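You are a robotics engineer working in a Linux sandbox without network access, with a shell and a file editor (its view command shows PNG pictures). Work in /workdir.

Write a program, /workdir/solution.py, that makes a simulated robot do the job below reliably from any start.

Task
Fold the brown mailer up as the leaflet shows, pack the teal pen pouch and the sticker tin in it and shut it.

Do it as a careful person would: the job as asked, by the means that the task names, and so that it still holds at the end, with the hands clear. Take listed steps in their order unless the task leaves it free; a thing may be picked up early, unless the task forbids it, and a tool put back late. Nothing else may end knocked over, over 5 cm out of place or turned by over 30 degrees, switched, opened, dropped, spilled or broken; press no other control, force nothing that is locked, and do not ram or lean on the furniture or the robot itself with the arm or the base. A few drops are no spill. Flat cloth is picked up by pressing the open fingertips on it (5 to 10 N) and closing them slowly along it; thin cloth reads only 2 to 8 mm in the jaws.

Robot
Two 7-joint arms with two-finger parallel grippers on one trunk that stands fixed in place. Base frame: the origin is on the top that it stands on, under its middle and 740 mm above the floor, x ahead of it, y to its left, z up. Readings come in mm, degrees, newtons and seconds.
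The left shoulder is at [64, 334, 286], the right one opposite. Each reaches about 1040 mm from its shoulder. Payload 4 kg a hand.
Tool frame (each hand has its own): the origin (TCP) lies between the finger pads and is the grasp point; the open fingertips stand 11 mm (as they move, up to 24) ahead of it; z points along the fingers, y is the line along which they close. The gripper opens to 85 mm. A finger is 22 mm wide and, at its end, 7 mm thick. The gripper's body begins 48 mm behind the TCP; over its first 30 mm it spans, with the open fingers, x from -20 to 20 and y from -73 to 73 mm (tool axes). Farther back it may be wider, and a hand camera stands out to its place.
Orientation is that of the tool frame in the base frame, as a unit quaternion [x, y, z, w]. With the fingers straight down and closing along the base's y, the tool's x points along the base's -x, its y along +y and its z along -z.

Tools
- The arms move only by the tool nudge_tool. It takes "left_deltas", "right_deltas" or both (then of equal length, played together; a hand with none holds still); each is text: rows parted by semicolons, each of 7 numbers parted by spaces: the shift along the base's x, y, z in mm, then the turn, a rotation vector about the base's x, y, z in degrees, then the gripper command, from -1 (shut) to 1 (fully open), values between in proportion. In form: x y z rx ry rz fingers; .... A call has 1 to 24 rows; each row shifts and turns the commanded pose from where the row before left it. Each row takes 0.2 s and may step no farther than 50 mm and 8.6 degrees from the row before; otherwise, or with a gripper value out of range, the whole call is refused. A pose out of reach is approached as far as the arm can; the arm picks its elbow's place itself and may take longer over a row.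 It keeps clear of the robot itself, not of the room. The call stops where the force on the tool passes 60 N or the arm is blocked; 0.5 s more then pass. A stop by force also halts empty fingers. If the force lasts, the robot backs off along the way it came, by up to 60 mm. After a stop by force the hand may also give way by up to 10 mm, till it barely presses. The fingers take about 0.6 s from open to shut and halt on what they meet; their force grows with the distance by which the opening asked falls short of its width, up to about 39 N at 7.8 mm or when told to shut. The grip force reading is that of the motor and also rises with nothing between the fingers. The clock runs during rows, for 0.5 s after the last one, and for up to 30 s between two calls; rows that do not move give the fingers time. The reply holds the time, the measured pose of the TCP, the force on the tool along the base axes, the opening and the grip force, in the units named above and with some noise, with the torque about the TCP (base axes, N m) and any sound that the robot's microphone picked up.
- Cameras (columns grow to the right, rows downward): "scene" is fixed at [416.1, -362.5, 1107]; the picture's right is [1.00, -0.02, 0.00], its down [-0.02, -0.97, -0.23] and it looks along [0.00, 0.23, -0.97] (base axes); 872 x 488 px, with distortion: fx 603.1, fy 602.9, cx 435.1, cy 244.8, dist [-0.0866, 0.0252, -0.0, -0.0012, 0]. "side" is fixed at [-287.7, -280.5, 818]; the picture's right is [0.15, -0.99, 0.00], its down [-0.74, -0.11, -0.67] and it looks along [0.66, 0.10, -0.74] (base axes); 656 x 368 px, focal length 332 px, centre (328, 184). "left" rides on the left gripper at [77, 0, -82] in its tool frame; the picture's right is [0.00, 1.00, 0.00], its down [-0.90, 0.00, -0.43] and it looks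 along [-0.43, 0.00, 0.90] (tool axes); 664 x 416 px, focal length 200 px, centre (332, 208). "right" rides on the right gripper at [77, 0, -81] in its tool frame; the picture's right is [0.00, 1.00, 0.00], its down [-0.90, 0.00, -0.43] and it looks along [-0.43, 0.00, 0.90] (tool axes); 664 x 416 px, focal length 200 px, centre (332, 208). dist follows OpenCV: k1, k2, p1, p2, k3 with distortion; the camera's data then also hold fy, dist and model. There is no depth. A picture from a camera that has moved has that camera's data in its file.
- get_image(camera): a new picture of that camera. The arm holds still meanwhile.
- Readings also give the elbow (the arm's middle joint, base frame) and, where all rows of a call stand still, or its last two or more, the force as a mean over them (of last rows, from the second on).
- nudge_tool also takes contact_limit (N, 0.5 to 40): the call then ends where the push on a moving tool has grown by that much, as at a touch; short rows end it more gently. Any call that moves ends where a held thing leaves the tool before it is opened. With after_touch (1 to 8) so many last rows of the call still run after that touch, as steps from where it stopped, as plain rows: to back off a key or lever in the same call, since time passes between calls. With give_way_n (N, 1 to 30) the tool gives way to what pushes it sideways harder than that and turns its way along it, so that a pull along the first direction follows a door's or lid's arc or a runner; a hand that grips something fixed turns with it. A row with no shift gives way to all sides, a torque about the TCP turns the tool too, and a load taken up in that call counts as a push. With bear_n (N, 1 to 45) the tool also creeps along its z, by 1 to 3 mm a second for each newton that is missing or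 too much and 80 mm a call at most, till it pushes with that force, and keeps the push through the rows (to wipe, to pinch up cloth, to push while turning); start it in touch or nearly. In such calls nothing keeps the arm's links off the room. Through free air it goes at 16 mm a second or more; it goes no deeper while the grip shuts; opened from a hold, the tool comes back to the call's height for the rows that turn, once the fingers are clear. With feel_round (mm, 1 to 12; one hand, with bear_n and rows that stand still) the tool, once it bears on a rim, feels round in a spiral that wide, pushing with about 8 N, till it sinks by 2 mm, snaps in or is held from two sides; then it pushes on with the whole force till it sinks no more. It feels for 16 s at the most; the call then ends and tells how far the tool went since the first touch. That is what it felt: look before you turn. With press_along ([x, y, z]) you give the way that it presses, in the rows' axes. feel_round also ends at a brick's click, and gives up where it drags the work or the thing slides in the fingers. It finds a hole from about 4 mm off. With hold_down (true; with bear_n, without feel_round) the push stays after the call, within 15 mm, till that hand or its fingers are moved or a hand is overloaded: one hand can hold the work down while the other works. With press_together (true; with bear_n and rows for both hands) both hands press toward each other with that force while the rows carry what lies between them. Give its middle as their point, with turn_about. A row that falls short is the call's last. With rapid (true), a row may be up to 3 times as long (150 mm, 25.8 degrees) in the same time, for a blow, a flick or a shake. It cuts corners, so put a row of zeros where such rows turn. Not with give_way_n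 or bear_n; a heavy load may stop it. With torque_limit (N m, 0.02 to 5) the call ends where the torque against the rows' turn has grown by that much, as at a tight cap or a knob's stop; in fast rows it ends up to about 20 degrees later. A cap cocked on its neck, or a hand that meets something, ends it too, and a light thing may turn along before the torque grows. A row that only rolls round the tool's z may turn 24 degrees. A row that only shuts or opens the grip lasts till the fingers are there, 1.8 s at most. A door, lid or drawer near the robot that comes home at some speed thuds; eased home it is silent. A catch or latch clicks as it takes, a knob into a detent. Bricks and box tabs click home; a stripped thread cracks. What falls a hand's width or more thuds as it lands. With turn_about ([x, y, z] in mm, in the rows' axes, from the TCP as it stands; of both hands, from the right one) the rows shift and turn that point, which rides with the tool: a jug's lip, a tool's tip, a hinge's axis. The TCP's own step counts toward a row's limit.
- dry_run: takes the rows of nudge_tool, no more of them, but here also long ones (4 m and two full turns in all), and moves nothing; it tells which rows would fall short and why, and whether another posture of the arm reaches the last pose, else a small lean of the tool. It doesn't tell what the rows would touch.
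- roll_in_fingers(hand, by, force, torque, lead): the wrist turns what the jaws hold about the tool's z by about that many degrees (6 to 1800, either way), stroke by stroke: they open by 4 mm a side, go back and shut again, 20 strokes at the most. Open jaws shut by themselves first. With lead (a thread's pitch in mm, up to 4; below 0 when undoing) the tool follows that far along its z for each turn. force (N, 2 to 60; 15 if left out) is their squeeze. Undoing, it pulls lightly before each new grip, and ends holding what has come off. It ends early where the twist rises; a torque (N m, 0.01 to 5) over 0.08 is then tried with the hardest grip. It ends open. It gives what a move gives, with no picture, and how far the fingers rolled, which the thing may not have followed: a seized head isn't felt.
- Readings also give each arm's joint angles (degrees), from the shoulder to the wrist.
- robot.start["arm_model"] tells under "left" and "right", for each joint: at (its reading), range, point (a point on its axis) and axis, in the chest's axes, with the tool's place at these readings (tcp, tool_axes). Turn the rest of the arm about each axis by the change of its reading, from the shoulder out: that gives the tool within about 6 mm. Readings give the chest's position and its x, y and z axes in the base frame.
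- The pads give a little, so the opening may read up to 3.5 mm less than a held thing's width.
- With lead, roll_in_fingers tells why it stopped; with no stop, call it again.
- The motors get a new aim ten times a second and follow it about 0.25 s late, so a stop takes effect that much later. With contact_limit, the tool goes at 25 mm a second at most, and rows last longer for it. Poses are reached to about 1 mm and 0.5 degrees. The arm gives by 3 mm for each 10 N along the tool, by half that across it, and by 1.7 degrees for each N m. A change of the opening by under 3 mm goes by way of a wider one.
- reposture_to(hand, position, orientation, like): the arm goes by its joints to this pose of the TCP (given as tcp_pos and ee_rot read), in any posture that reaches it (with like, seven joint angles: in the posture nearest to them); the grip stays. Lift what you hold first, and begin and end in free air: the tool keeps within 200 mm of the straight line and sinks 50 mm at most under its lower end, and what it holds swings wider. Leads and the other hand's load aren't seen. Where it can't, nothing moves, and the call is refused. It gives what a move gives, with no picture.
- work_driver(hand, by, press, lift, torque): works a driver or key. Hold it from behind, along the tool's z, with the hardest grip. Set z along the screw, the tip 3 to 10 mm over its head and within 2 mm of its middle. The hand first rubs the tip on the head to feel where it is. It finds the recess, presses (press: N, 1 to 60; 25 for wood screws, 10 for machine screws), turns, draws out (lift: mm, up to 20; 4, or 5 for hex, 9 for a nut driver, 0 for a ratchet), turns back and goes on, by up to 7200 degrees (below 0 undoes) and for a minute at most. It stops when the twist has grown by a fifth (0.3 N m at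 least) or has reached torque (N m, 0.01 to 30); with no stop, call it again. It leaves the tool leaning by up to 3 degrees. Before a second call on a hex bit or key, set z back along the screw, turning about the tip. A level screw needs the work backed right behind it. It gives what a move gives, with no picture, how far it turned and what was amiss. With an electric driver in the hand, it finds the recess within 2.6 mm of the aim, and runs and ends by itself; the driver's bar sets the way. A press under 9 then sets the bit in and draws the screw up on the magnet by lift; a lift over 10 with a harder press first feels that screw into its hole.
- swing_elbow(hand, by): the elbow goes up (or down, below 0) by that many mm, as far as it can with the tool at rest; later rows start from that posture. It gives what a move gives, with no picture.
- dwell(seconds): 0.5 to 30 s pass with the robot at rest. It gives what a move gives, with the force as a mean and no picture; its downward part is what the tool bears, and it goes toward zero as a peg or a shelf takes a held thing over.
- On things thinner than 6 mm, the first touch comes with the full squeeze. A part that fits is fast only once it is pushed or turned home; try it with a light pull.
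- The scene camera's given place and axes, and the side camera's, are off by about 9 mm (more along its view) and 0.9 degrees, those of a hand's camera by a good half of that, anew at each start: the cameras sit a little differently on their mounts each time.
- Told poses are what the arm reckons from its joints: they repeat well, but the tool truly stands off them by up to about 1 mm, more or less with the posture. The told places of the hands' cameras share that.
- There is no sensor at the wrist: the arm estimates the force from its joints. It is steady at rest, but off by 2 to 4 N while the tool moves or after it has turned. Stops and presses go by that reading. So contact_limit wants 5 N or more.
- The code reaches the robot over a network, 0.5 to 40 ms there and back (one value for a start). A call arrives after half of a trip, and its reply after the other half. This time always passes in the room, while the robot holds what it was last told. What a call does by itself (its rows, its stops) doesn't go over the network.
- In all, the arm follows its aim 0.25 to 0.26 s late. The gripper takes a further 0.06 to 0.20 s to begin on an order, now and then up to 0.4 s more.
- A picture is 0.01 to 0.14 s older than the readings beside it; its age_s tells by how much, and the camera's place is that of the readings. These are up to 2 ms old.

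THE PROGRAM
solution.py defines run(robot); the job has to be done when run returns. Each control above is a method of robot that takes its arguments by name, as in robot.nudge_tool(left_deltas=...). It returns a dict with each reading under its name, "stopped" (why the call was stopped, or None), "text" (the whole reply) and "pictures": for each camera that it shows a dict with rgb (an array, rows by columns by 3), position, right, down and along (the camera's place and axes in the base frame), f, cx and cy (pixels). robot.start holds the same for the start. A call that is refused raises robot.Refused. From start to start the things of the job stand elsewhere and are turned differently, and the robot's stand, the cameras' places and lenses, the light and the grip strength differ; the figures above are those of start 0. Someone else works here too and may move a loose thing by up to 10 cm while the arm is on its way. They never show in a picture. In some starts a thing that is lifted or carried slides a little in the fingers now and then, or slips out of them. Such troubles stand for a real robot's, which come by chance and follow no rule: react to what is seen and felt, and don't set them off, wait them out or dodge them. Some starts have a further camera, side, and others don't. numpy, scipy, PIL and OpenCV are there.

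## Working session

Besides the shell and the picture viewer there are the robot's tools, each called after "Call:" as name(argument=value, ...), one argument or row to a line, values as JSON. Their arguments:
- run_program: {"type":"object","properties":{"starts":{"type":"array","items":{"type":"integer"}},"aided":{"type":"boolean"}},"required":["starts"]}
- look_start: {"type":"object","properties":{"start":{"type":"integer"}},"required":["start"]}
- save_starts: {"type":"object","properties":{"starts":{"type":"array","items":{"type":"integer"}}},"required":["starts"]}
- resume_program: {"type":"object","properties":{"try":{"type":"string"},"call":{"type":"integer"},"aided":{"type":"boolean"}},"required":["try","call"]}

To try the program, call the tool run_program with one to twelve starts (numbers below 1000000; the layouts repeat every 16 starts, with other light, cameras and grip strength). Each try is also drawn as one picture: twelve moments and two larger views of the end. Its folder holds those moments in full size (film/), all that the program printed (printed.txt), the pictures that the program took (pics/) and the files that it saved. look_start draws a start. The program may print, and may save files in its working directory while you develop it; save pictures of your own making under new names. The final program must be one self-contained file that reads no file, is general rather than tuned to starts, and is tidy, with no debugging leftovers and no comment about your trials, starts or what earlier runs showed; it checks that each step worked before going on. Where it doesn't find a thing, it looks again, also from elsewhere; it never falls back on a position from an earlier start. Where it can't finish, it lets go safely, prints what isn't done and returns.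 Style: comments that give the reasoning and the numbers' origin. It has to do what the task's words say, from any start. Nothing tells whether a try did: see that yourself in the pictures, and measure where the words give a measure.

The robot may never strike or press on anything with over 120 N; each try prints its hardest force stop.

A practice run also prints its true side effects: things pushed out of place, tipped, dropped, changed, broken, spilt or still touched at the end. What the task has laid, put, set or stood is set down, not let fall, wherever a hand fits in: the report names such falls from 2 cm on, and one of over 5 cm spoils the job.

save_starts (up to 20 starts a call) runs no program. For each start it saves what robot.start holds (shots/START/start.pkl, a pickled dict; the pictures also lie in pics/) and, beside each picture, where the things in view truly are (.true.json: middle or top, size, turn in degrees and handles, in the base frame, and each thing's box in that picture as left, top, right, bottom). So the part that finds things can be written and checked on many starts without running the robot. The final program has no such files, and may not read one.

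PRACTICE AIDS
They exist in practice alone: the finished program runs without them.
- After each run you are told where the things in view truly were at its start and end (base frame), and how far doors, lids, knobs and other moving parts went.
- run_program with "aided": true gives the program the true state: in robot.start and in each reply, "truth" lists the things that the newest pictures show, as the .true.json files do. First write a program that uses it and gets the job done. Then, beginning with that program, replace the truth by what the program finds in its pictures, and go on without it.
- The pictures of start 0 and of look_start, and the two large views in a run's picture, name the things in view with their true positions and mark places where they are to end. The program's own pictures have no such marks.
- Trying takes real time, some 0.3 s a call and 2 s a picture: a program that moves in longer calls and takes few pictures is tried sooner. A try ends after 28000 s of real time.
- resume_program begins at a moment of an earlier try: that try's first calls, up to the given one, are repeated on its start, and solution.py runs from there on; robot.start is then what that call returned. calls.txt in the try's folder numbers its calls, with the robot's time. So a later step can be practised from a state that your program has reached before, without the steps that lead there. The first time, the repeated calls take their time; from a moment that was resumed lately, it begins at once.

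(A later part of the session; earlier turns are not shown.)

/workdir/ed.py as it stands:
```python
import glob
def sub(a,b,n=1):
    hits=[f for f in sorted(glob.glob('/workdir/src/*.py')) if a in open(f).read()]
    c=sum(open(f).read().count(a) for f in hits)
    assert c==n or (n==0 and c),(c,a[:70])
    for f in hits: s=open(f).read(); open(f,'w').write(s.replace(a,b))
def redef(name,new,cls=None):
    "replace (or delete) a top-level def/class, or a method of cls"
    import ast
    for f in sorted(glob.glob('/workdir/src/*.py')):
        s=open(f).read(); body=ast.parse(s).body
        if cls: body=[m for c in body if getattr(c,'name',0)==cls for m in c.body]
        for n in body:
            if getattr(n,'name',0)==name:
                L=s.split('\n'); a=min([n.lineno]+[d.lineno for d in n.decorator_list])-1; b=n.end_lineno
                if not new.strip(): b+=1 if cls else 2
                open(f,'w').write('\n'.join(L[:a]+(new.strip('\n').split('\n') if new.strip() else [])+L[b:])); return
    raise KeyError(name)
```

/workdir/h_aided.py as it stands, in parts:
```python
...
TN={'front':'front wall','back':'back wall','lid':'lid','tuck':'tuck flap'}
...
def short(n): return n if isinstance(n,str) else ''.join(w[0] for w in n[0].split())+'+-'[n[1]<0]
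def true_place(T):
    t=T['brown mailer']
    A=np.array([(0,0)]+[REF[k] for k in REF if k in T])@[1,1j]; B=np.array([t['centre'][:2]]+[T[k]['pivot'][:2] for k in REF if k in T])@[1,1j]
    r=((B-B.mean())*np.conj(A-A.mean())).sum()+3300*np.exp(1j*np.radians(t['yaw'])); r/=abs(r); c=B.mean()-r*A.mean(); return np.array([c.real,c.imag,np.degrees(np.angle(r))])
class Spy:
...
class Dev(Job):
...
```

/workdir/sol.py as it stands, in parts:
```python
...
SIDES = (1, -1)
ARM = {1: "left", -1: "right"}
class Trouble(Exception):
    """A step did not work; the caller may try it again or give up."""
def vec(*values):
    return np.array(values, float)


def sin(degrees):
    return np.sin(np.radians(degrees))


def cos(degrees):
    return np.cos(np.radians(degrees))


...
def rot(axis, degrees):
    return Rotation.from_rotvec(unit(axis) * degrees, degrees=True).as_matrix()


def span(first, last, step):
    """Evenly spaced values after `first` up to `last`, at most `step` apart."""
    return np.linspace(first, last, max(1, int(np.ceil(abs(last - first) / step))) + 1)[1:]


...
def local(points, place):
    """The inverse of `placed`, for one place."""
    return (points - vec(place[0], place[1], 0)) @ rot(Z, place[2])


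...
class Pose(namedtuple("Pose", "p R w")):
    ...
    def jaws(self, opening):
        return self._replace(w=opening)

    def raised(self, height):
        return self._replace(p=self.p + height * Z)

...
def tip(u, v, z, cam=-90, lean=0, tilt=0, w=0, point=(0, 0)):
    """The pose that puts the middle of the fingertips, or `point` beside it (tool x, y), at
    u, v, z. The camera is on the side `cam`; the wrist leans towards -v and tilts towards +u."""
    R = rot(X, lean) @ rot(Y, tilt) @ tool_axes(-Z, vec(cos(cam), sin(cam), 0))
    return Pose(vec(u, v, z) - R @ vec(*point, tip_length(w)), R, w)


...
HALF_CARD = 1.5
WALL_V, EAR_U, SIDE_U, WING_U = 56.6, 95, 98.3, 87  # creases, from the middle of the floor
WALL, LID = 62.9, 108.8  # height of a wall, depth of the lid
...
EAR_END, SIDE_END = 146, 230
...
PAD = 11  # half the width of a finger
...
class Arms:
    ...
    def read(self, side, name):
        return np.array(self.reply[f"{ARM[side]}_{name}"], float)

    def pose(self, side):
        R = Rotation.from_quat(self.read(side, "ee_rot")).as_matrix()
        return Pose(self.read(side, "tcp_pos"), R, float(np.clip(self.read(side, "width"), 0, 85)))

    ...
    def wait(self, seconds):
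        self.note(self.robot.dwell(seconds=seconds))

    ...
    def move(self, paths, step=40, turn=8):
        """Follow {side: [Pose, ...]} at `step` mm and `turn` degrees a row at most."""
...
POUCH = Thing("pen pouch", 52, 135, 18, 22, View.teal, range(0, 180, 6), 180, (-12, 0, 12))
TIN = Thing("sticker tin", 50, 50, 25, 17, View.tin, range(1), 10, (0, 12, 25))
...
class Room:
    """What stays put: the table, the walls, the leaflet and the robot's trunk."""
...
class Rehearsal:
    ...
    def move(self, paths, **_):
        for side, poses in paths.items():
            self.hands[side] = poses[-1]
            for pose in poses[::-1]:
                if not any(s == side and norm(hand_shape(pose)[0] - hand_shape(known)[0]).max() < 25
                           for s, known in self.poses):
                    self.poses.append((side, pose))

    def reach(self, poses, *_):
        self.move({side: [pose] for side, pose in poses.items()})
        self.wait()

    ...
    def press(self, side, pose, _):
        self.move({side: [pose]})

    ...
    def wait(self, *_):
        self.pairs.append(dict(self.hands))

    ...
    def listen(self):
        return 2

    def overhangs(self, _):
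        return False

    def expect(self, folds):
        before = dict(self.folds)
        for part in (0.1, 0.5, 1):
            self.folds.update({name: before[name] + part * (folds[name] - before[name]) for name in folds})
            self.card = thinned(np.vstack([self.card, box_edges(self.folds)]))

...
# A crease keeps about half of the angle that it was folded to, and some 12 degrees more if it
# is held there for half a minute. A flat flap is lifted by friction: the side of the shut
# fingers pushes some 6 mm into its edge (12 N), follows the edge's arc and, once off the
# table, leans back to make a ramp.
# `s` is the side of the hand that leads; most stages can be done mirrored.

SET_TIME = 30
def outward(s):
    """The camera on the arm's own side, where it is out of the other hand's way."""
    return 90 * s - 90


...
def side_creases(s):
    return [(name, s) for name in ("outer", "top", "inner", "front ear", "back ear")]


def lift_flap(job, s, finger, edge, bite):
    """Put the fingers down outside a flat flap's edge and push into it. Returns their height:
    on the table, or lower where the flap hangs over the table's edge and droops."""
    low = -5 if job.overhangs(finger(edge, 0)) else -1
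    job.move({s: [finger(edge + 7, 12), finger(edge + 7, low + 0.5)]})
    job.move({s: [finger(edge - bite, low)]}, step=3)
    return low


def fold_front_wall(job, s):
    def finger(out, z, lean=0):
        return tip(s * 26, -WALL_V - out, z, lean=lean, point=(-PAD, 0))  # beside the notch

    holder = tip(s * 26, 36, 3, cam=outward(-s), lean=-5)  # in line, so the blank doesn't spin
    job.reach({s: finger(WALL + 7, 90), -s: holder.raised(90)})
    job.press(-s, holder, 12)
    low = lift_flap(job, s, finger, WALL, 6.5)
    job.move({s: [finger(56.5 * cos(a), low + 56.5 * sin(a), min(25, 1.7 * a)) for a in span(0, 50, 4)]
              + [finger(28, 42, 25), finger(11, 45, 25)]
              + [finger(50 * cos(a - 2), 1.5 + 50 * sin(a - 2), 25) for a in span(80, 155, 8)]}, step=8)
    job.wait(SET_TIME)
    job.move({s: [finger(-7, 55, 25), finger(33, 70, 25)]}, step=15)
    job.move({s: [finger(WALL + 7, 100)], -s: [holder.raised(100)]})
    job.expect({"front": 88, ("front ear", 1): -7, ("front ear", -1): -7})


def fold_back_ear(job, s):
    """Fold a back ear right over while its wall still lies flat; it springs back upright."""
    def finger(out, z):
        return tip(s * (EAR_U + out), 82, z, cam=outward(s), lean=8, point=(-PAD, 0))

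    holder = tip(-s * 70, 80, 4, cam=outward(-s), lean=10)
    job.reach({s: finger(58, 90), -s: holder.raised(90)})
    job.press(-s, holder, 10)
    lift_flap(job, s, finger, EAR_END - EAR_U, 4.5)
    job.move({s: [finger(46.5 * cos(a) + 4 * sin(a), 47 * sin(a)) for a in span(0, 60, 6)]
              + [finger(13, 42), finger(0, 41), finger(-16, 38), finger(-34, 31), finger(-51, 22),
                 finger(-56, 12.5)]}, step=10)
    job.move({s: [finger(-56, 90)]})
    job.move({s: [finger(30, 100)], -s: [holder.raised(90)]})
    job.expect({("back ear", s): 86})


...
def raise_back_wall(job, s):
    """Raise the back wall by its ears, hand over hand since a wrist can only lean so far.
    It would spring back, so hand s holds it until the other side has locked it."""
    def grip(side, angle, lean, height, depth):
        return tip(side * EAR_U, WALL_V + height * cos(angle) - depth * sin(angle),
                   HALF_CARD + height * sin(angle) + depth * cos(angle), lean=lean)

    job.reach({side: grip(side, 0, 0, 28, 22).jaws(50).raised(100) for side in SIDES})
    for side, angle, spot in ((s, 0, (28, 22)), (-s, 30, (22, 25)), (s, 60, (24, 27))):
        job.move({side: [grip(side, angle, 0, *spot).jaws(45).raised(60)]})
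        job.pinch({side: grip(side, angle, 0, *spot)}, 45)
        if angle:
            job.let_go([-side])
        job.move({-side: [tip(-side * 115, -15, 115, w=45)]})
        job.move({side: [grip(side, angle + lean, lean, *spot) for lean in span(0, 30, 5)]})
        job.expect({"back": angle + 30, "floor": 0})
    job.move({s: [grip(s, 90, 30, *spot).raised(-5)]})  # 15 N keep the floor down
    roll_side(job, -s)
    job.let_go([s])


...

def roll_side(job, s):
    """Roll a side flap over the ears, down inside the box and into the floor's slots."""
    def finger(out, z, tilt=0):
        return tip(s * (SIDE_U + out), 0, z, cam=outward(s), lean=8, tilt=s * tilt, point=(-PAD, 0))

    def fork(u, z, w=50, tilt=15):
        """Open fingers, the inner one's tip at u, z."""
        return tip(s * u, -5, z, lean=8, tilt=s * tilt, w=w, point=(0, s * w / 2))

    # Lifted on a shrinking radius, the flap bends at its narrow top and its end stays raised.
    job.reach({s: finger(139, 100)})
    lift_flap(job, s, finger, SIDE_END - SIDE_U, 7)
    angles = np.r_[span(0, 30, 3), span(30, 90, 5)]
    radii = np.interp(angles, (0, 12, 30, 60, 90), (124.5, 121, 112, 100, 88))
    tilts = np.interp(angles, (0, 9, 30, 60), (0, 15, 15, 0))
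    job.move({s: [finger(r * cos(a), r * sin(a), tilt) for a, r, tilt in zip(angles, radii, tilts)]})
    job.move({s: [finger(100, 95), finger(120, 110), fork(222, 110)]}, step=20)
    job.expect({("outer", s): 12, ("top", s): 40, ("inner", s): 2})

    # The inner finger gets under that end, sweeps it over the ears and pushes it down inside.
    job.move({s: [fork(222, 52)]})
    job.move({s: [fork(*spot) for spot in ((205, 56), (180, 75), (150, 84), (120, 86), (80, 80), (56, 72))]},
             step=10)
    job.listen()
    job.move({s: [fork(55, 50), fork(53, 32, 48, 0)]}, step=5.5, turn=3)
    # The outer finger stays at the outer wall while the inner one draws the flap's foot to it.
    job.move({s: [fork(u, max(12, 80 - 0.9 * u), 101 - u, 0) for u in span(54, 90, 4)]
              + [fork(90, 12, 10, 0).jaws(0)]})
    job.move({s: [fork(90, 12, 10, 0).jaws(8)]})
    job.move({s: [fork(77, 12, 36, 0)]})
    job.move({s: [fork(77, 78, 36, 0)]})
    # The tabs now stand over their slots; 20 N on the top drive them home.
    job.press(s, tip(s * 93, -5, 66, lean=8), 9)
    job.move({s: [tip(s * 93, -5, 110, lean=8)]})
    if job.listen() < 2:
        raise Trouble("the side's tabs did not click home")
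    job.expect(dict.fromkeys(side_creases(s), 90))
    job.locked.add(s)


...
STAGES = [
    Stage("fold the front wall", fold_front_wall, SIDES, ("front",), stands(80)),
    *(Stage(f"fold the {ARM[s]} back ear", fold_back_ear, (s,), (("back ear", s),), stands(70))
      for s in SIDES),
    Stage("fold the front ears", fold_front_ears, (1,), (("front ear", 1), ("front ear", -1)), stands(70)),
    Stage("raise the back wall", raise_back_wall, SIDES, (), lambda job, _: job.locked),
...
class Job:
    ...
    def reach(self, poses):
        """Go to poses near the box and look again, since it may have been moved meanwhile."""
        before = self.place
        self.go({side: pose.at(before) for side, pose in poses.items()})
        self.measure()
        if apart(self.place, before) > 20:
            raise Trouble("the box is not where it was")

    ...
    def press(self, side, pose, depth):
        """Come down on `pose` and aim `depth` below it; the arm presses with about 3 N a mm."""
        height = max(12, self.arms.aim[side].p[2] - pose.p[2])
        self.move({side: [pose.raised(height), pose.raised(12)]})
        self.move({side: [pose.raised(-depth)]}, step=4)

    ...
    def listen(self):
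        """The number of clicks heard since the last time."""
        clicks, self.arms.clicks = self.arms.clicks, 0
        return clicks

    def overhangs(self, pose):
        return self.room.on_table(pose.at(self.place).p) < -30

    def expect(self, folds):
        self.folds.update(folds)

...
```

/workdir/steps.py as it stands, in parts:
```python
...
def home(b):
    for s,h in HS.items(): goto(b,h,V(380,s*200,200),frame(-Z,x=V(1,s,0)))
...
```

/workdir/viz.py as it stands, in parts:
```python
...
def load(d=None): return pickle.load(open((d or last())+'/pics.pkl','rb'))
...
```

```bash
cd /workdir && cat > h_resume.py <<'EOF'


import glob,os
def restore(robot,run,call):
    "a Dev job in the state of an earlier try"
    spy=Spy(robot); spy.n=call; job=spy.job=Dev(spy); d='/workdir/runs/'+run
    f=[f for f in sorted(glob.glob(d+'/state*.pkl')) if int(f[-7:-4])<=call][-1]
    n,vs,room,mounts,things,packed,left=pickle.load(open(f,'rb'))
    vars(job).update(vs); job.room=Room.__new__(Room); vars(job.room).update(room); vars(job.mounts).update(mounts)
    by={t.name:t for t in (POUCH,TIN)}; job.things={by[k]:v for k,v in things.items()}; job.packed={by[k]:v for k,v in packed.items()}; job.todo=STAGES[len(STAGES)-left:]
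    job.locked={s for s in SIDES if job.folds['inner',s]==90}
    for s in SIDES:
        if job.arms.read(s,'width')<13: job.arms.aim[s]=job.arms.aim[s].jaws(0)
    return job
def show(job,*names,cams=('scene',),save=None,tag='',adopt=False):
    "print true creases"
    spy=job.robot; spy.T={}
    for c in cams:
        r=spy.get_image(camera=c)
        if save is not None: cv2.imwrite('x%s_%s.png'%(save,c),r['pictures'][c]['rgb'][...,::-1])
    T=spy.T
    if adopt:
        job.place=true_place(T); job.folds.update({k:T[n]['now'] for k,n in TN.items() if n in T})
    print(spy.n,tag,' '.join('%s=%s'%(short(k),'%.0f'%T[TN[k]]['now'] if TN[k] in T else '?') for k in names),open('log.txt').read().strip().split('\n')[-1].split(' ',3)[-1][:150])
EOF
cat > x.py <<'EOF'
def run(robot):
    job=restore(robot,'032_start7',143); s=1; job.place=vec(252,39,50); C=side_creases(s)+['front','back']
    def fork(u, z, w=50, tilt=15): return tip(s * u, -5, z, lean=8, tilt=s * tilt, w=w, point=(0, s * w / 2))
    show(job,*C,cams=('right',))
    for k,spot in enumerate(((205, 56), (180, 75), (150, 84), (120, 86), (100,83),(80, 80), (56, 72),(55,50),(53,32,48,0),(58,28,43,0),(66,20,35,0),(74,13,27,0))):
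        job.move({s:[fork(*spot)]},step=10); show(job,*C,cams=('right','left'),save='%02d'%k,tag=spot)
EOF
./mk h_aided.py h_resume.py x.py
```

```text
(no output)
```

Call:
resume_program(
  try="032_start7",
  call=143,
  aided=true,
)

```text
start 7: the program ran to its end; ended at 302 s after 37 calls; force stops 0; side effects: order box left back ear is still touched; order box right side is still touched; order box right inner is still touched; picture: runs/033_start7/film.png
truly, at the start (base frame, mm): brown mailer middle [186.0, 14.0, 2.0], turned 86.0 degrees; teal pen pouch middle [8.0, -208.0, 11.0], turned 74.0 degrees; brown mailer inside top [182.0, 14.0, 3.0], turned 86.0 degrees; sticker tin middle [226.0, 372.0, 9.0], turned -145.0 degrees; brown mailer front wall middle [274.0, 8.0, 2.0], turned to 0.0 degrees (shut 90.0, open 0.0); brown mailer left front ear middle [264.0, -112.0, 2.0], turned to -0.0 degrees (shut 90.0, open 0.0); brown mailer right front ear middle [282.0, 127.0, 2.0], turned to -0.0 degrees (shut 90.0, open 0.0); brown mailer left outer wall middle [177.0, -115.0, 2.0], turned to -0.0 degrees (shut 90.0, open 0.0); brown mailer left wall top middle [174.0, -150.0, 2.0], turned to 0.0 degrees (shut 90.0, open 0.0); brown mailer left inner wall middle [171.0, -184.0, 2.0], turned to 0.0 degrees (shut 90.0, open 0.0); brown mailer right outer wall middle [196.0, 144.0, 2.0], turned to -0.0 degrees (shut 90.0, open 0.0); brown mailer right wall top middle [199.0, 179.0, 2.0], turned to 0.0 degrees (shut 90.0, open 0.0); brown mailer right inner wall middle [201.0, 213.0, 2.0], turned to 0.0 degrees (shut 90.0, open 0.0); brown mailer back wall middle [98.0, 21.0, 2.0], turned to -0.0 degrees (shut 90.0, open 0.0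); brown mailer left back ear middle [91.0, -99.0, 2.0], turned to 0.0 degrees (shut 90.0, open 0.0)
truly, at the end (base frame, mm): brown mailer middle [253.0, 37.0, 2.0], turned 49.0 degrees; teal pen pouch middle [8.0, -208.0, 11.0], turned 74.0 degrees; brown mailer inside top [250.0, 40.0, 3.0], turned 49.0 degrees; sticker tin middle [226.0, 372.0, 9.0], turned -145.0 degrees; brown mailer right inner wall middle [307.0, 100.0, 34.0], turned to 63.0 degrees (shut 90.0, open 0.0); brown mailer left back ear middle [168.0, -14.0, 32.0], turned to 90.5 degrees (shut 90.0, open 0.0); brown mailer right outer wall middle [318.0, 112.0, 33.0], turned to 89.1 degrees (shut 90.0, open 0.0); brown mailer right wall top middle [316.0, 110.0, 64.0], turned to 98.0 degrees (shut 90.0, open 0.0); brown mailer right front ear middle [340.0, 89.0, 32.0], turned to 89.4 degrees (shut 90.0, open 0.0); brown mailer right back ear middle [291.0, 130.0, 32.0], turned to 89.5 degrees (shut 90.0, open 0.0); brown mailer left front ear middle [216.0, -56.0, 32.0], turned to 89.5 degrees (shut 90.0, open 0.0); brown mailer left outer wall middle [169.0, -61.0, 2.0], turned to 0.1 degrees (shut 90.0, open 0.0); brown mailer left lid wing middle [138.0, -9.0, 120.0], turned to 0.2 degrees (shut 90.0, open 0.0); brown mailer left wall top middle [146.0, -88.0, 2.0], turned to -0.0 degrees (shut 90.0, open 0.0); brown mailer front wall middle [297.0, 0.0, 33.0], turned to 88.4 degrees (shut 90.0, open 0.0); brown mailer right lid wing middle [282.0, 158.0, 120.0], turned to 0.2 degrees (shut 90.0, open 0.0)
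truly, parts that move: brown mailer front wall turns from 90 (shut) to 0 (open) degrees: 0 at the start, 0 to 148.4 on the way, 88.4 at the end; brown mailer left front ear turns from 90 (shut) to 0 (open) degrees: -0 at the start, -34.2 to 150 on the way, 89.5 at the end; brown mailer right front ear turns from 90 (shut) to 0 (open) degrees: -0 at the start, -34.2 to 150 on the way, 89.4 at the end; brown mailer left outer wall turns from 90 (shut) to 0 (open) degrees: -0 at the start, -0 to 0.2 on the way, 0.1 at the end; brown mailer left wall top turns from 90 (shut) to 0 (open) degrees: 0 at the start, 0 to 0 on the way, -0 at the end; brown mailer left inner wall turns from 90 (shut) to 0 (open) degrees: 0 at the start, 0 to 0 on the way, -0 at the end; brown mailer right outer wall turns from 90 (shut) to 0 (open) degrees: -0 at the start, -0 to 90.4 on the way, 89.1 at the end; brown mailer right wall top turns from 90 (shut) to 0 (open) degrees: 0 at the start, 0 to 99.5 on the way, 98 at the end
144  o+=40 t+=2 i+=1 fe+=? be+=? front=88 back=90 
147 (205, 56) o+=40 t+=2 i+=1 fe+=? be+=? front=88 back=90 l*[230 -4 50] F[-2 2 -4] w50 r[-97 31 26] F[-3 -3 12] w3
150 (180, 75) o+=52 t+=2 i+=1 fe+=? be+=? front=88 back=90 l*[204 -4 69] F[-1 1 -5] w50 r[-97 31 26] F[-3 -4 14] w3
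153 (150, 84) o+=65 t+=3 i+=2 fe+=90 be+=88 front=? back=90 l*[174 -4 78] F[-0 1 -3] w50 r[-97 31 26] F[-4 -3 13] w3
156 (120, 86) o+=79 t+=6 i+=5 fe+=90 be+=89 front=? back=90 l*[145 -4 80] F[0 1 -2] w50 r[-97 31 26] F[-3 -4 14] w3
159 (100, 83) o+=90 t+=5 i+=1 fe+=90 be+=90 front=? back=90 l*[126 -5 81] F[1 3 6] w51 r[-97 31 26] F[-3 -3 12] w3
162 (80, 80) o+=90 t+=28 i+=11 fe+=90 be+=90 front=? back=90 l*[106 -5 74] F[2 -1 -1] w51 r[-97 31 26] F[-2 -2 13] w3
165 (56, 72) o+=90 t+=52 i+=11 fe+=90 be+=90 front=? back=90 l*[82 -4 66] F[3 1 -1] w52 r[-97 31 26] F[-2 -2 14] w3
168 (55, 50) o+=90 t+=100 i+=12 fe+=90 be+=90 front=? back=90 l*[79 -4 46] F[-2 1 3] w53 r[-97 31 26] F[-3 -3 14] w3
171 (53, 32, 48, 0) o+=90 t+=100 i+=28 fe+=90 be+=90 front=88 back=? l*[76 -3 34] F[-2 2 2] w52 r[-97 31 26] F[-4 -2 11] w3
174 (58, 28, 43, 0) o+=90 t+=99 i+=53 fe+=90 be+=90 front=88 back=? l*[79 -4 30] F[-2 2 3] w46 r[-97 31 25] F[-4 -2 14] w3
177 (66, 20, 35, 0) o+=89 t+=98 i+=63 fe+=89 be+=90 front=88 back=? l*[81 -4 28] F[-7 4 15] w45 r[-97 31 26] F[-4 -2 13] w3
180 (74, 13, 27, 0) o+=89 t+=98 i+=63 fe+=89 be+=90 front=88 back=? l*[83 -5 23] F[-10 5 18] w47 r[-95 30 25] F[-1 -4 14] w3
```

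```bash
cd /workdir && python3 -c "
import cv2,viz,numpy as np
d='runs/033_start7/'
ims=[cv2.imread(d+'x%02d_%s.png'%(k,c)) for k in (7,10) for c in ('left','right')]
ims=[cv2.convertScaleAbs(i,alpha=1.5) for i in ims]
cv2.imwrite('v/m.png',np.vstack([np.hstack(ims[:2]),np.hstack(ims[2:])]))"
```

```text
(no output)
```

View /workdir/v/m.png

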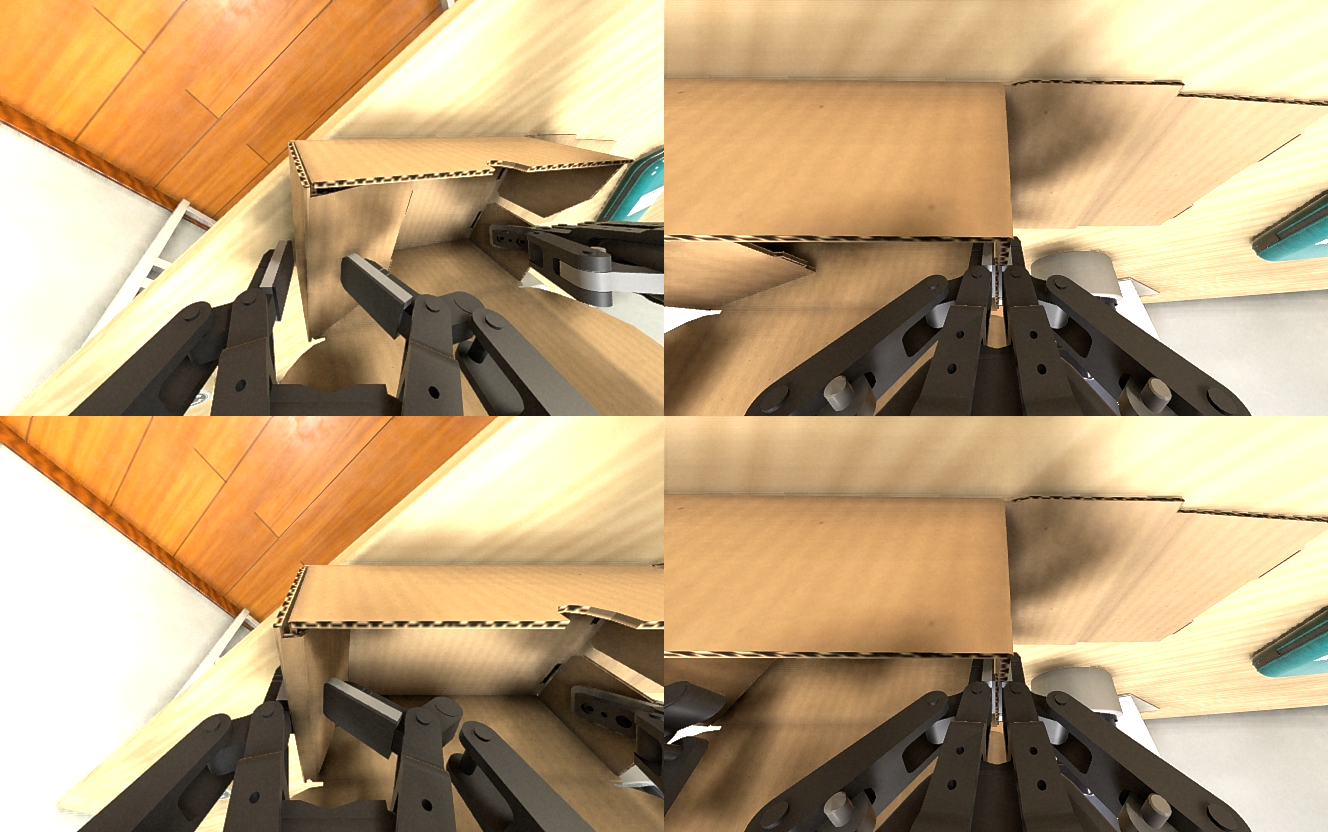

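```bash
cd /workdir
python3 - <<'EOF'
from ed import *
sub('''# is held there for half a minute. A flat flap is lifted by friction: the side of the shut
# fingers pushes some 6 mm into its edge (12 N), follows the edge's arc and, once off the
# table, leans back to make a ramp.
''','''# is held there for half a minute.
''')
redef('lift_flap','''
def lift_flap(job, s, finger, length, bite, ramp, angle):
    """Lift a flat flap to `angle`; finger(out, z, ramp) is a pose counted from its crease.

    The side of the shut fingers pushes `bite` into the flap's edge (2 N a mm) and takes it up
    by friction, leaning back to make a ramp. Card and fingertip both start at table height, so
    that hold is precarious. A first pass therefore only breaks the crease; it leaves the edge
    some 12 mm up, where the second pass gets well under it."""
    low = -5 if job.overhangs(finger(length, 0)) else -1  # beyond the table's edge, card droops
    for last, under in ((49 - length / 9, 0), (angle, length / 9)):
        job.move({s: [finger(length + 7, 45), finger(length + 7, 12), finger(length + 7, low + 0.5)]})
        job.move({s: [finger(length - bite, low)]}, step=3)
        angles = span(0, last, 4)
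        radii = length - bite - under * np.minimum(angles / 30, 1)
        job.move({s: [finger(r * cos(a), low + r * sin(a), min(ramp, 1.7 * a))
                      for a, r in zip(angles, radii)]})
''')
redef('fold_front_wall','''
def fold_front_wall(job, s):
    def finger(out, z, ramp=0):
        return tip(s * 26, -WALL_V - out, z, lean=ramp, point=(-PAD, 0))  # beside the notch

    holder = tip(s * 26, 36, 3, cam=outward(-s), lean=-5)  # in line, so the blank doesn't spin
    job.reach({s: finger(WALL + 7, 90), -s: holder.raised(90)})
    job.press(-s, holder, 12)
    lift_flap(job, s, finger, WALL, 6.5, 25, 60)
    job.move({s: [finger(11, 45, 25)]
              + [finger(50 * cos(a), HALF_CARD + 50 * sin(a), 25) for a in span(78, 153, 8)]}, step=8)
    job.wait(SET_TIME)
    job.move({s: [finger(-7, 55, 25), finger(33, 70, 25)]}, step=15)
    job.move({s: [finger(WALL + 7, 100)], -s: [holder.raised(100)]})
    job.expect({"front": 88, ("front ear", 1): -7, ("front ear", -1): -7})
''')
redef('fold_back_ear','''
def fold_back_ear(job, s):
    """Fold a back ear right over while its wall still lies flat; it springs back upright."""
    def finger(out, z, ramp=0):
        return tip(s * (EAR_U + out), 82, z, cam=outward(s), lean=8, tilt=s * ramp, point=(-PAD, 0))

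    holder = tip(-s * 70, 80, 4, cam=outward(-s), lean=10)
    job.reach({s: finger(58, 90), -s: holder.raised(90)})
    job.press(-s, holder, 10)
    lift_flap(job, s, finger, EAR_END - EAR_U, 4.5, 8, 60)
    job.move({s: [finger(*spot) for spot in ((0, 40), (-16, 38), (-34, 31), (-51, 22), (-56, 12.5))]},
             step=10)
    job.move({s: [finger(-56, 90)]})
    job.move({s: [finger(30, 100)], -s: [holder.raised(90)]})
    job.expect({("back ear", s): 86})
''')
redef('roll_side','''
def roll_side(job, s):
    """Roll a side flap over the ears, down inside the box and into the floor's slots."""
    def finger(out, z, ramp=0):
        lean = np.clip(z / 8, 0, 10)  # upright on the table, clear of the lid higher up
        return tip(s * (SIDE_U + out), -3, z, cam=outward(s), lean=lean, tilt=s * ramp, point=(-PAD, 0))

    def fork(u, z, w=50, tilt=15):
        """Open fingers, the inner one's tip at u, z."""
        return tip(s * u, -5, z, lean=8, tilt=s * tilt, w=w, point=(0, s * w / 2))

    # Shut fingers bend the flap over the ears first: an open fingertip would fold under it.
    job.reach({s: finger(139, 100)})
    lift_flap(job, s, finger, SIDE_END - SIDE_U, 6, 15, 32)
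    job.move({s: [finger(*spot) for spot in ((72, 78, 22), (40, 97, 28), (0, 102, 25), (-28, 90, 18),
                                             (-44, 66, 8), (-48, 42, 0))]}, step=10)
    job.move({s: [finger(-48, 135), finger(60, 140), fork(195, 140)]}, step=25)
    job.expect({("outer", s): 44, ("top", s): 50, ("inner", s): 10})

    # The inner finger sweeps it back over the ears and pushes it down inside.
    job.move({s: [fork(195, 66)]})
    job.move({s: [fork(*spot) for spot in ((150, 70), (120, 78), (80, 77), (56, 70))]}, step=10)
    job.listen()
    job.move({s: [fork(55, 50), fork(53, 32, 47, 0)]}, step=5.5, turn=3)
    # The outer finger stays at the outer wall while the inner one draws the flap's foot to it.
    job.move({s: [fork(u, max(12, 80 - 0.9 * u), 101 - u, 0) for u in span(54, 90, 4)]
              + [fork(90, 12, 10, 0).jaws(0)]})
    job.move({s: [fork(90, 12, 10, 0).jaws(8)]})
    job.move({s: [fork(77, 12, 36, 0)]})
    job.move({s: [fork(77, 78, 36, 0)]})
    # The tabs now stand over their slots; 20 N on the top drive them home.
    job.press(s, tip(s * 93, -5, 66, lean=8), 9)
    job.move({s: [tip(s * 93, -5, 110, lean=8)]})
    if job.listen() < 2:
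        raise Trouble("the side's tabs did not click home")
    job.expect(dict.fromkeys(side_creases(s), 90))
    job.locked.add(s)
''')
EOF
cat >> h_resume.py <<'EOF'
def verbose(job,names,cams):
    "print the true creases after every move"
    move=job.move
    def m(*a,**k): move(*a,**k); show(job,*names,cams=cams)
    job.move=m
EOF
grep -B3 "^LOOK 13" runs/032_start10/log.txt | cut -c1-100; grep -B3 "^LOOK 17" runs/032_start7/log.txt | cut -c1-100;  grep -B3 "^141 " runs/032_start12/log.txt | cut -c1-100
cat > x.py <<'EOF'
def run(robot):
    c=robot.start['clock']
    run,call,s,place=('032_start10',109,-1,(346,-22,91)) if c<250 else ('032_start7',135,1,(252,39,50))
    job=restore(robot,run,call); job.place=vec(*place); job.folds['back']=90
    verbose(job,side_creases(s)[:3]+['front','back'],(ARM[s],))
    roll_side(job,s)
EOF
./mk h_aided.py h_resume.py x.py
```

```text
107 237s raise_back_wall l*[95 30 26] F[-4 1 -1] w3 r[-116 -15 114] F[1 -0 -6] w45
108 238s raise_back_wall l*[95 30 25] F[-5 -1 9] w3 r[-116 -15 114] F[2 -0 -6] w45
109 241s go>travel l[95 30 25] F[-5 -1 10] w3 r*[-249 0 100] F[1 -1 -5] w0
LOOK 13 [346 -22  91] moved 2 err [-0.7 -1.4  0.2] back=89(90) be+=90(88)
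133 268s raise_back_wall l[115 -15 115] F[-1 0 -3] w45 r*[-96 30 26] F[-1 -2 3] w3
134 269s raise_back_wall l[115 -15 115] F[-1 0 -3] w45 r*[-96 29 26] F[-1 -2 14] w3
135 273s go>travel l*[248 -1 99] F[-2 -0 -3] w0 r[-96 29 26] F[-1 -3 14] w3
LOOK 17 [252  39  50] moved 0 err [ 0.1  0.8 -0.2] back=90(90) be-=90(89)
136 269s raise_back_wall l*[95 30 24] F[-1 -1 9] w3 r[-116 -15 115] F[3 -6 2] w45
137 272s go>travel l[95 30 24] F[-1 -0 9] w3 r*[-248 1 100] F[1 -3 2] w0
LOOK 17 [350  -3  90] moved 2 err [ 0.1 -1.2 -0.4] back=89(89) be+=90(86)
141 274s roll_side>lift_flap l[95 31 24] F[-1 -0 9] w3 r*[-248 0 1] F[3 -3 8] w0
```

Call:
resume_program(
  try="032_start10",
  call=109,
  aided=true,
)

```text
start 10: the program ran to its end; ended at 281 s after 40 calls; force stops 0; side effects: order box right back ear is still touched; picture: runs/034_start10/film.png
truly, at the start (base frame, mm): brown mailer middle [220.0, -52.0, 2.0], turned 100.0 degrees; teal pen pouch middle [231.0, -424.0, 11.0], turned -42.0 degrees; brown mailer inside top [216.0, -53.0, 3.0], turned 100.0 degrees; sticker tin middle [217.0, 341.0, 9.0], turned -146.0 degrees; brown mailer right front ear middle [285.0, 81.0, 2.0], turned to -0.0 degrees (shut 90.0, open 0.0); brown mailer front wall middle [307.0, -37.0, 2.0], turned to 0.0 degrees (shut 90.0, open 0.0); brown mailer left front ear middle [327.0, -155.0, 2.0], turned to -0.0 degrees (shut 90.0, open 0.0)
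truly, at the end (base frame, mm): brown mailer middle [349.0, -20.0, 2.0], turned 92.0 degrees; teal pen pouch middle [231.0, -424.0, 11.0], turned -42.0 degrees; brown mailer inside top [345.0, -20.0, 3.0], turned 92.0 degrees; sticker tin middle [217.0, 341.0, 9.0], turned -146.0 degrees; brown mailer right back ear middle [314.0, 73.0, 32.0], turned to 91.3 degrees (shut 90.0, open 0.0); brown mailer right front ear middle [379.0, 76.0, 33.0], turned to 89.9 degrees (shut 90.0, open 0.0); brown mailer right outer wall middle [345.0, 110.0, 2.0], turned to 0.1 degrees (shut 90.0, open 0.0); brown mailer left lid wing middle [294.0, -132.0, 120.0], turned to 0.2 degrees (shut 90.0, open 0.0); brown mailer left wall top middle [352.0, -115.0, 65.0], turned to 89.2 degrees (shut 90.0, open 0.0); brown mailer right wall top middle [344.0, 145.0, 2.0], turned to 0.0 degrees (shut 90.0, open 0.0); brown mailer right lid wing middle [287.0, 88.0, 120.0], turned to 0.3 degrees (shut 90.0, open 0.0); brown mailer left inner wall middle [351.0, -112.0, 34.0], turned to 90.1 degrees (shut 90.0, open 0.0); brown mailer left outer wall middle [352.0, -119.0, 33.0], turned to 89.5 degrees (shut 90.0, open 0.0); brown mailer back wall middle [292.0, -22.0, 33.0], turned to 89.4 degrees (shut 90.0, open 0.0); brown mailer left front ear middle [385.0, -114.0, 33.0], turned to 89.5 degrees (shut 90.0, open 0.0); brown mailer left back ear middle [320.0, -116.0, 32.0], turned to 89.5 degrees (shut 90.0, open 0.0)
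truly, parts that move: brown mailer right front ear turns from 90 (shut) to 0 (open) degrees: -0 at the start, -27.9 to 150.5 on the way, 89.9 at the end; brown mailer front wall turns from 90 (shut) to 0 (open) degrees: 0 at the start, -0.3 to 146.8 on the way, 87.2 at the end; brown mailer left front ear turns from 90 (shut) to 0 (open) degrees: -0 at the start, -27.9 to 149.9 on the way, 89.5 at the end; brown mailer left inner wall turns from 90 (shut) to 0 (open) degrees: 0 at the start, 0 to 107.2 on the way, 90.1 at the end; brown mailer left wall top turns from 90 (shut) to 0 (open) degrees: 0 at the start, 0 to 99.5 on the way, 89.2 at the end; brown mailer left outer wall turns from 90 (shut) to 0 (open) degrees: -0 at the start, -0.1 to 90.4 on the way, 89.5 at the end; brown mailer left back ear turns from 90 (shut) to 0 (open) degrees: 0 at the start, 0 to 169.6 on the way, 89.5 at the end; brown mailer back wall turns from 90 (shut) to 0 (open) degrees: -0 at the start, -0 to 89.6 on the way, 89.4 at the end
115  o-=0 t-=-0 i-=-0 front=87 back=89 l[96 29 25] F[-4 -0 9] w3 r*[-248 -2 -0] F[1 -0 -3] w0
117  o-=0 t-=-0 i-=-0 front=87 back=89 l[96 30 25] F[-3 -1 9] w3 r*[-238 -3 -0] F[-7 1 1] w0
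119  o-=0 t-=0 i-=0 front=87 back=90 l[98 30 24] F[-1 -1 9] w3 r*[-213 -2 67] F[-0 1 -4] w0
121  o-=0 t-=0 i-=0 front=87 back=90 l[98 30 24] F[0 -1 9] w3 r*[-248 -3 -0] F[2 0 -2] w0
123  o-=0 t-=0 i-=0 front=87 back=90 l[98 30 24] F[-0 -0 9] w3 r*[-236 -3 0] F[-3 1 1] w0
125  o-=20 t-=17 i-=14 front=87 back=90 l[99 30 24] F[1 -0 9] w3 r*[-204 -3 54] F[-1 1 -6] w0
127  o-=90 t-=100 i-=45 front=? back=90 l[98 30 24] F[-0 0 9] w3 r*[-58 -4 43] F[2 -1 -1] w0
129  o-=? t-=51 i-=19 front=87 back=90 l[96 30 24] F[-3 -0 9] w3 r*[-219 -5 134] F[1 2 -6] w50
131  o-=46 t-=51 i-=19 front=87 back=90 l[96 30 24] F[-2 -0 9] w3 r*[-219 -4 60] F[1 1 -5] w50
133  o-=86 t-=70 i-=23 front=? back=90 l[96 30 24] F[-2 -0 9] w3 r*[-80 -5 64] F[0 -0 -5] w50
135  o-=88 t-=96 i-=38 front=87 back=? l[96 30 24] F[-3 -0 8] w3 r*[-76 -6 33] F[3 0 -4] w47
137  o-=90 t-=73 i-=107 front=? back=89 l[95 29 24] F[-5 -1 8] w3 r*[-93 -6 17] F[3 1 6] w10
139  o-=90 t-=79 i-=102 front=? back=89 l[95 29 24] F[-5 -1 9] w3 r*[-93 -6 17] F[1 -0 -6] w10
141  o-=90 t-=79 i-=100 front=? back=89 l[95 29 24] F[-5 -2 8] w3 r*[-95 -6 12] F[1 -0 -6] w36
143  o-=90 t-=79 i-=100 front=? back=89 l[95 29 24] F[-4 -2 8] w3 r*[-95 -6 79] F[1 1 -6] w36
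145  o-=90 t-=79 i-=100 front=? back=89 l[95 29 24] F[-4 -2 8] w3 r*[-93 -6 78] F[1 1 -6] w0
147  o-=90 t-=89 i-=90 front=? back=89 l[95 29 24] F[-5 -2 8] w3 r*[-92 -6 67] F[1 5 18] w0 | heard: click, click
149  o-=90 t-=89 i-=90 front=? back=89 l[95 29 24] F[-6 -2 6] w3 r*[-93 -6 110] F[1 0 -7] w0
```

```bash
cd /workdir && cat > x.py <<'EOF'
def run(robot):
    run,call,s,place=('032_start10',109,-1,(346,-22,91))
    job=restore(robot,run,call); job.place=vec(*place); job.folds['back']=90; spy=job.robot
    def finger(out, z, ramp=0,lean=0):
        return tip(s * (SIDE_U + out), -3, z, cam=outward(s), lean=lean, tilt=s * ramp, point=(-PAD, 0))
    def T():
        spy.T={}; spy.get_image(camera='right'); job.place=true_place(spy.T); return spy.T
    T(); L=131.7
    import itertools
    for t0,grow,low,bite in itertools.product((0,-6),(0,1.7),(-1,-3),(2.5,4,6)):
        job.move({s:[finger(L+7,14,t0),finger(L+7,6,t0)]}); F0=job.arms.read(s,'wrist_force')
        job.move({s:[finger(L+7,low+.5,t0),finger(L-bite,low,t0)]},step=3); F=(job.arms.read(s,'wrist_force')-F0)@rot(Z,job.place[2])
        p=job.arms.pose(s); c=local(p.p+p.R@vec(-PAD,0,24),job.place)
        job.move({s:[finger((L-bite-a/2*(grow>0))*cos(a),low+(L-bite)*sin(a),t0+grow*a) for a in (3,6)]})
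        t=T(); print(t0,grow,low,bite,'F',F.round(),'corner',(c*[s,1,1]-[230,0,0]).round(1),'z',t['left inner wall']['centre'][2],[t['left '+n]['now'] for n in('outer wall','wall top','inner wall')])
EOF
./mk h_aided.py h_resume.py x.py
```

```text
(no output)
```

Call:
resume_program(
  try="032_start10",
  call=109,
  aided=true,
)

```text
start 10: the program ran to its end; ended at 338 s after 97 calls; force stops 0; side effects: order box right back ear is still touched; order box left inner is still touched; picture: runs/035_start10/film.png
truly, at the start (base frame, mm): brown mailer middle [220.0, -52.0, 2.0], turned 100.0 degrees; teal pen pouch middle [231.0, -424.0, 11.0], turned -42.0 degrees; brown mailer inside top [216.0, -53.0, 3.0], turned 100.0 degrees; sticker tin middle [217.0, 341.0, 9.0], turned -146.0 degrees; brown mailer right front ear middle [285.0, 81.0, 2.0], turned to -0.0 degrees (shut 90.0, open 0.0); brown mailer front wall middle [307.0, -37.0, 2.0], turned to 0.0 degrees (shut 90.0, open 0.0); brown mailer left front ear middle [327.0, -155.0, 2.0], turned to -0.0 degrees (shut 90.0, open 0.0)
truly, at the end (base frame, mm): brown mailer middle [359.0, -3.0, 2.0], turned 101.0 degrees; teal pen pouch middle [231.0, -424.0, 11.0], turned -42.0 degrees; brown mailer inside top [355.0, -4.0, 3.0], turned 101.0 degrees; sticker tin middle [217.0, 341.0, 9.0], turned -146.0 degrees; brown mailer right back ear middle [311.0, 78.0, 31.0], turned to 101.9 degrees (shut 90.0, open 0.0); brown mailer left inner wall middle [398.0, -198.0, 9.0], turned to 6.7 degrees (shut 90.0, open 0.0); brown mailer right front ear middle [373.0, 96.0, 33.0], turned to 89.8 degrees (shut 90.0, open 0.0); brown mailer right outer wall middle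 [334.0, 124.0, 2.0], turned to 0.1 degrees (shut 90.0, open 0.0); brown mailer left wall top middle [392.0, -165.0, 2.0], turned to 6.6 degrees (shut 90.0, open 0.0); brown mailer right lid wing middle [284.0, 94.0, 120.0], turned to 0.3 degrees (shut 90.0, open 0.0); brown mailer right wall top middle [327.0, 158.0, 2.0], turned to -0.0 degrees (shut 90.0, open 0.0); brown mailer back wall middle [304.0, -14.0, 33.0], turned to 91.1 degrees (shut 90.0, open 0.0); brown mailer left outer wall middle [385.0, -131.0, 2.0], turned to -0.0 degrees (shut 90.0, open 0.0); brown mailer front wall middle [416.0, 8.0, 33.0], turned to 87.1 degrees (shut 90.0, open 0.0); brown mailer lid middle [306.0, -14.0, 119.0], turned to -0.3 degrees (shut 90.0, open 0.0); brown mailer right inner wall middle [320.0, 192.0, 2.0], turned to -0.0 degrees (shut 90.0, open 0.0)
truly, parts that move: brown mailer right front ear turns from 90 (shut) to 0 (open) degrees: -0 at the start, -0 to 89.9 on the way, 89.8 at the end; brown mailer front wall turns from 90 (shut) to 0 (open) degrees: 0 at the start, 0 to 87.2 on the way, 87.1 at the end; brown mailer left front ear turns from 90 (shut) to 0 (open) degrees: -0 at the start, -0 to -0 on the way, -0 at the end; brown mailer right back ear turns from 90 (shut) to 0 (open) degrees: 90.4 at the start, 90.4 to 101.9 on the way, 101.9 at the end; brown mailer right outer wall turns from 90 (shut) to 0 (open) degrees: 0.1 at the start, 0.1 to 0.1 on the way, 0.1 at the end; brown mailer right wall top turns from 90 (shut) to 0 (open) degrees: 0 at the start, 0 to 0 on the way, -0 at the end; brown mailer right lid wing turns from 90 (shut) to 0 (open) degrees: 0.4 at the start, 0.3 to 0.4 on the way, 0.3 at the end; brown mailer back wall turns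 from 90 (shut) to 0 (open) degrees: 89.2 at the start, 89.2 to 91.1 on the way, 91.1 at the end
0 0 -1 2.5 F [-6.  0.  4.] corner [-0.9 -2.7 -0. ] z 10.0 [3.2, 2.1, 1.8]
0 0 -1 4 F [-6.  1.  4.] corner [-1.  -2.5 -0. ] z 11.0 [3.3, 3.4, 3.0]
0 0 -1 6 F [-11.   0.   4.] corner [-1.7 -3.6 -0.1] z 10.0 [2.4, 3.8, 3.5]
0 0 -3 2.5 F [-6.  1.  9.] corner [-0.5 -3.5 -0.1] z 10.0 [3.2, 2.6, 2.2]
0 0 -3 4 F [-8.  0. 10.] corner [-0.7 -3.2 -0. ] z 10.0 [2.5, 3.4, 3.1]
0 0 -3 6 F [-13.   1.   6.] corner [-0.8 -3.  -0.1] z 10.0 [2.1, 4.0, 3.8]
0 1.7 -1 2.5 F [-4. -0.  0.] corner [-0.4 -3.1 -0.1] z 11.0 [2.0, 5.2, 5.0]
0 1.7 -1 4 F [-7. -1.  1.] corner [-0.4 -2.9 -0.1] z 9.0 [-0.0, 6.6, 6.6]
0 1.7 -1 6 F [-12.  -1.   0.] corner [-1.8 -3.7 -0.3] z 10.0 [-0.0, 6.8, 7.0]
0 1.7 -3 2.5 F [-10.   0.   7.] corner [ 2.  -3.1 -0.3] z 9.0 [0.1, 5.9, 5.9]
0 1.7 -3 4 F [-11.  -2.   6.] corner [ 1.2 -3.1 -0.1] z 9.0 [-0.0, 6.1, 6.0]
0 1.7 -3 6 F [-13.   0.   7.] corner [ 0.3 -2.9 -0.2] z 9.0 [-0.0, 6.4, 6.6]
-6 0 -1 2.5 F [-9. -1.  1.] corner [ 1.6 -2.6  0. ] z 11.0 [1.7, 5.2, 5.0]
-6 0 -1 4 F [-8. -1. -0.] corner [-0.4 -2.7  0.3] z 10.0 [1.7, 4.8, 4.7]
-6 0 -1 6 F [-10.  -1.  -0.] corner [-1.5 -2.6  0.1] z 9.0 [0.5, 5.9, 5.8]
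-6 0 -3 2.5 F [-8.  0.  6.] corner [ 0.4 -2.3 -0.2] z 10.0 [2.5, 3.4, 3.1]
-6 0 -3 4 F [-9.  1.  4.] corner [-0.6 -2.5 -0.2] z 10.0 [2.5, 3.7, 3.5]
-6 0 -3 6 F [-10.  -0.   4.] corner [-0.8 -2.6 -0.2] z 9.0 [0.8, 5.3, 5.2]
-6 1.7 -1 2.5 F [-4. -0.  0.] corner [-0.1 -1.7  1. ] z 10.0 [0.9, 5.9, 5.8]
-6 1.7 -1 4 F [-8. -1.  1.] corner [-0.2 -2.4  0.8] z 10.0 [-0.0, 7.0, 7.0]
-6 1.7 -1 6 F [-10.  -2.  -0.] corner [-1.5 -3.2  0.8] z 9.0 [-0.0, 6.6, 6.7]
-6 1.7 -3 2.5 F [-9. -1.  4.] corner [ 1.8 -2.5 -0.2] z 10.0 [0.7, 6.2, 5.9]
-6 1.7 -3 4 F [-9. -1.  3.] corner [ 0.2 -2.8 -0.2] z 10.0 [-0.0, 6.8, 6.8]
-6 1.7 -3 6 F [-11.  -2.  -0.] corner [-0.6 -3.3 -1.1] z 9.0 [-0.0, 6.6, 6.7]
```

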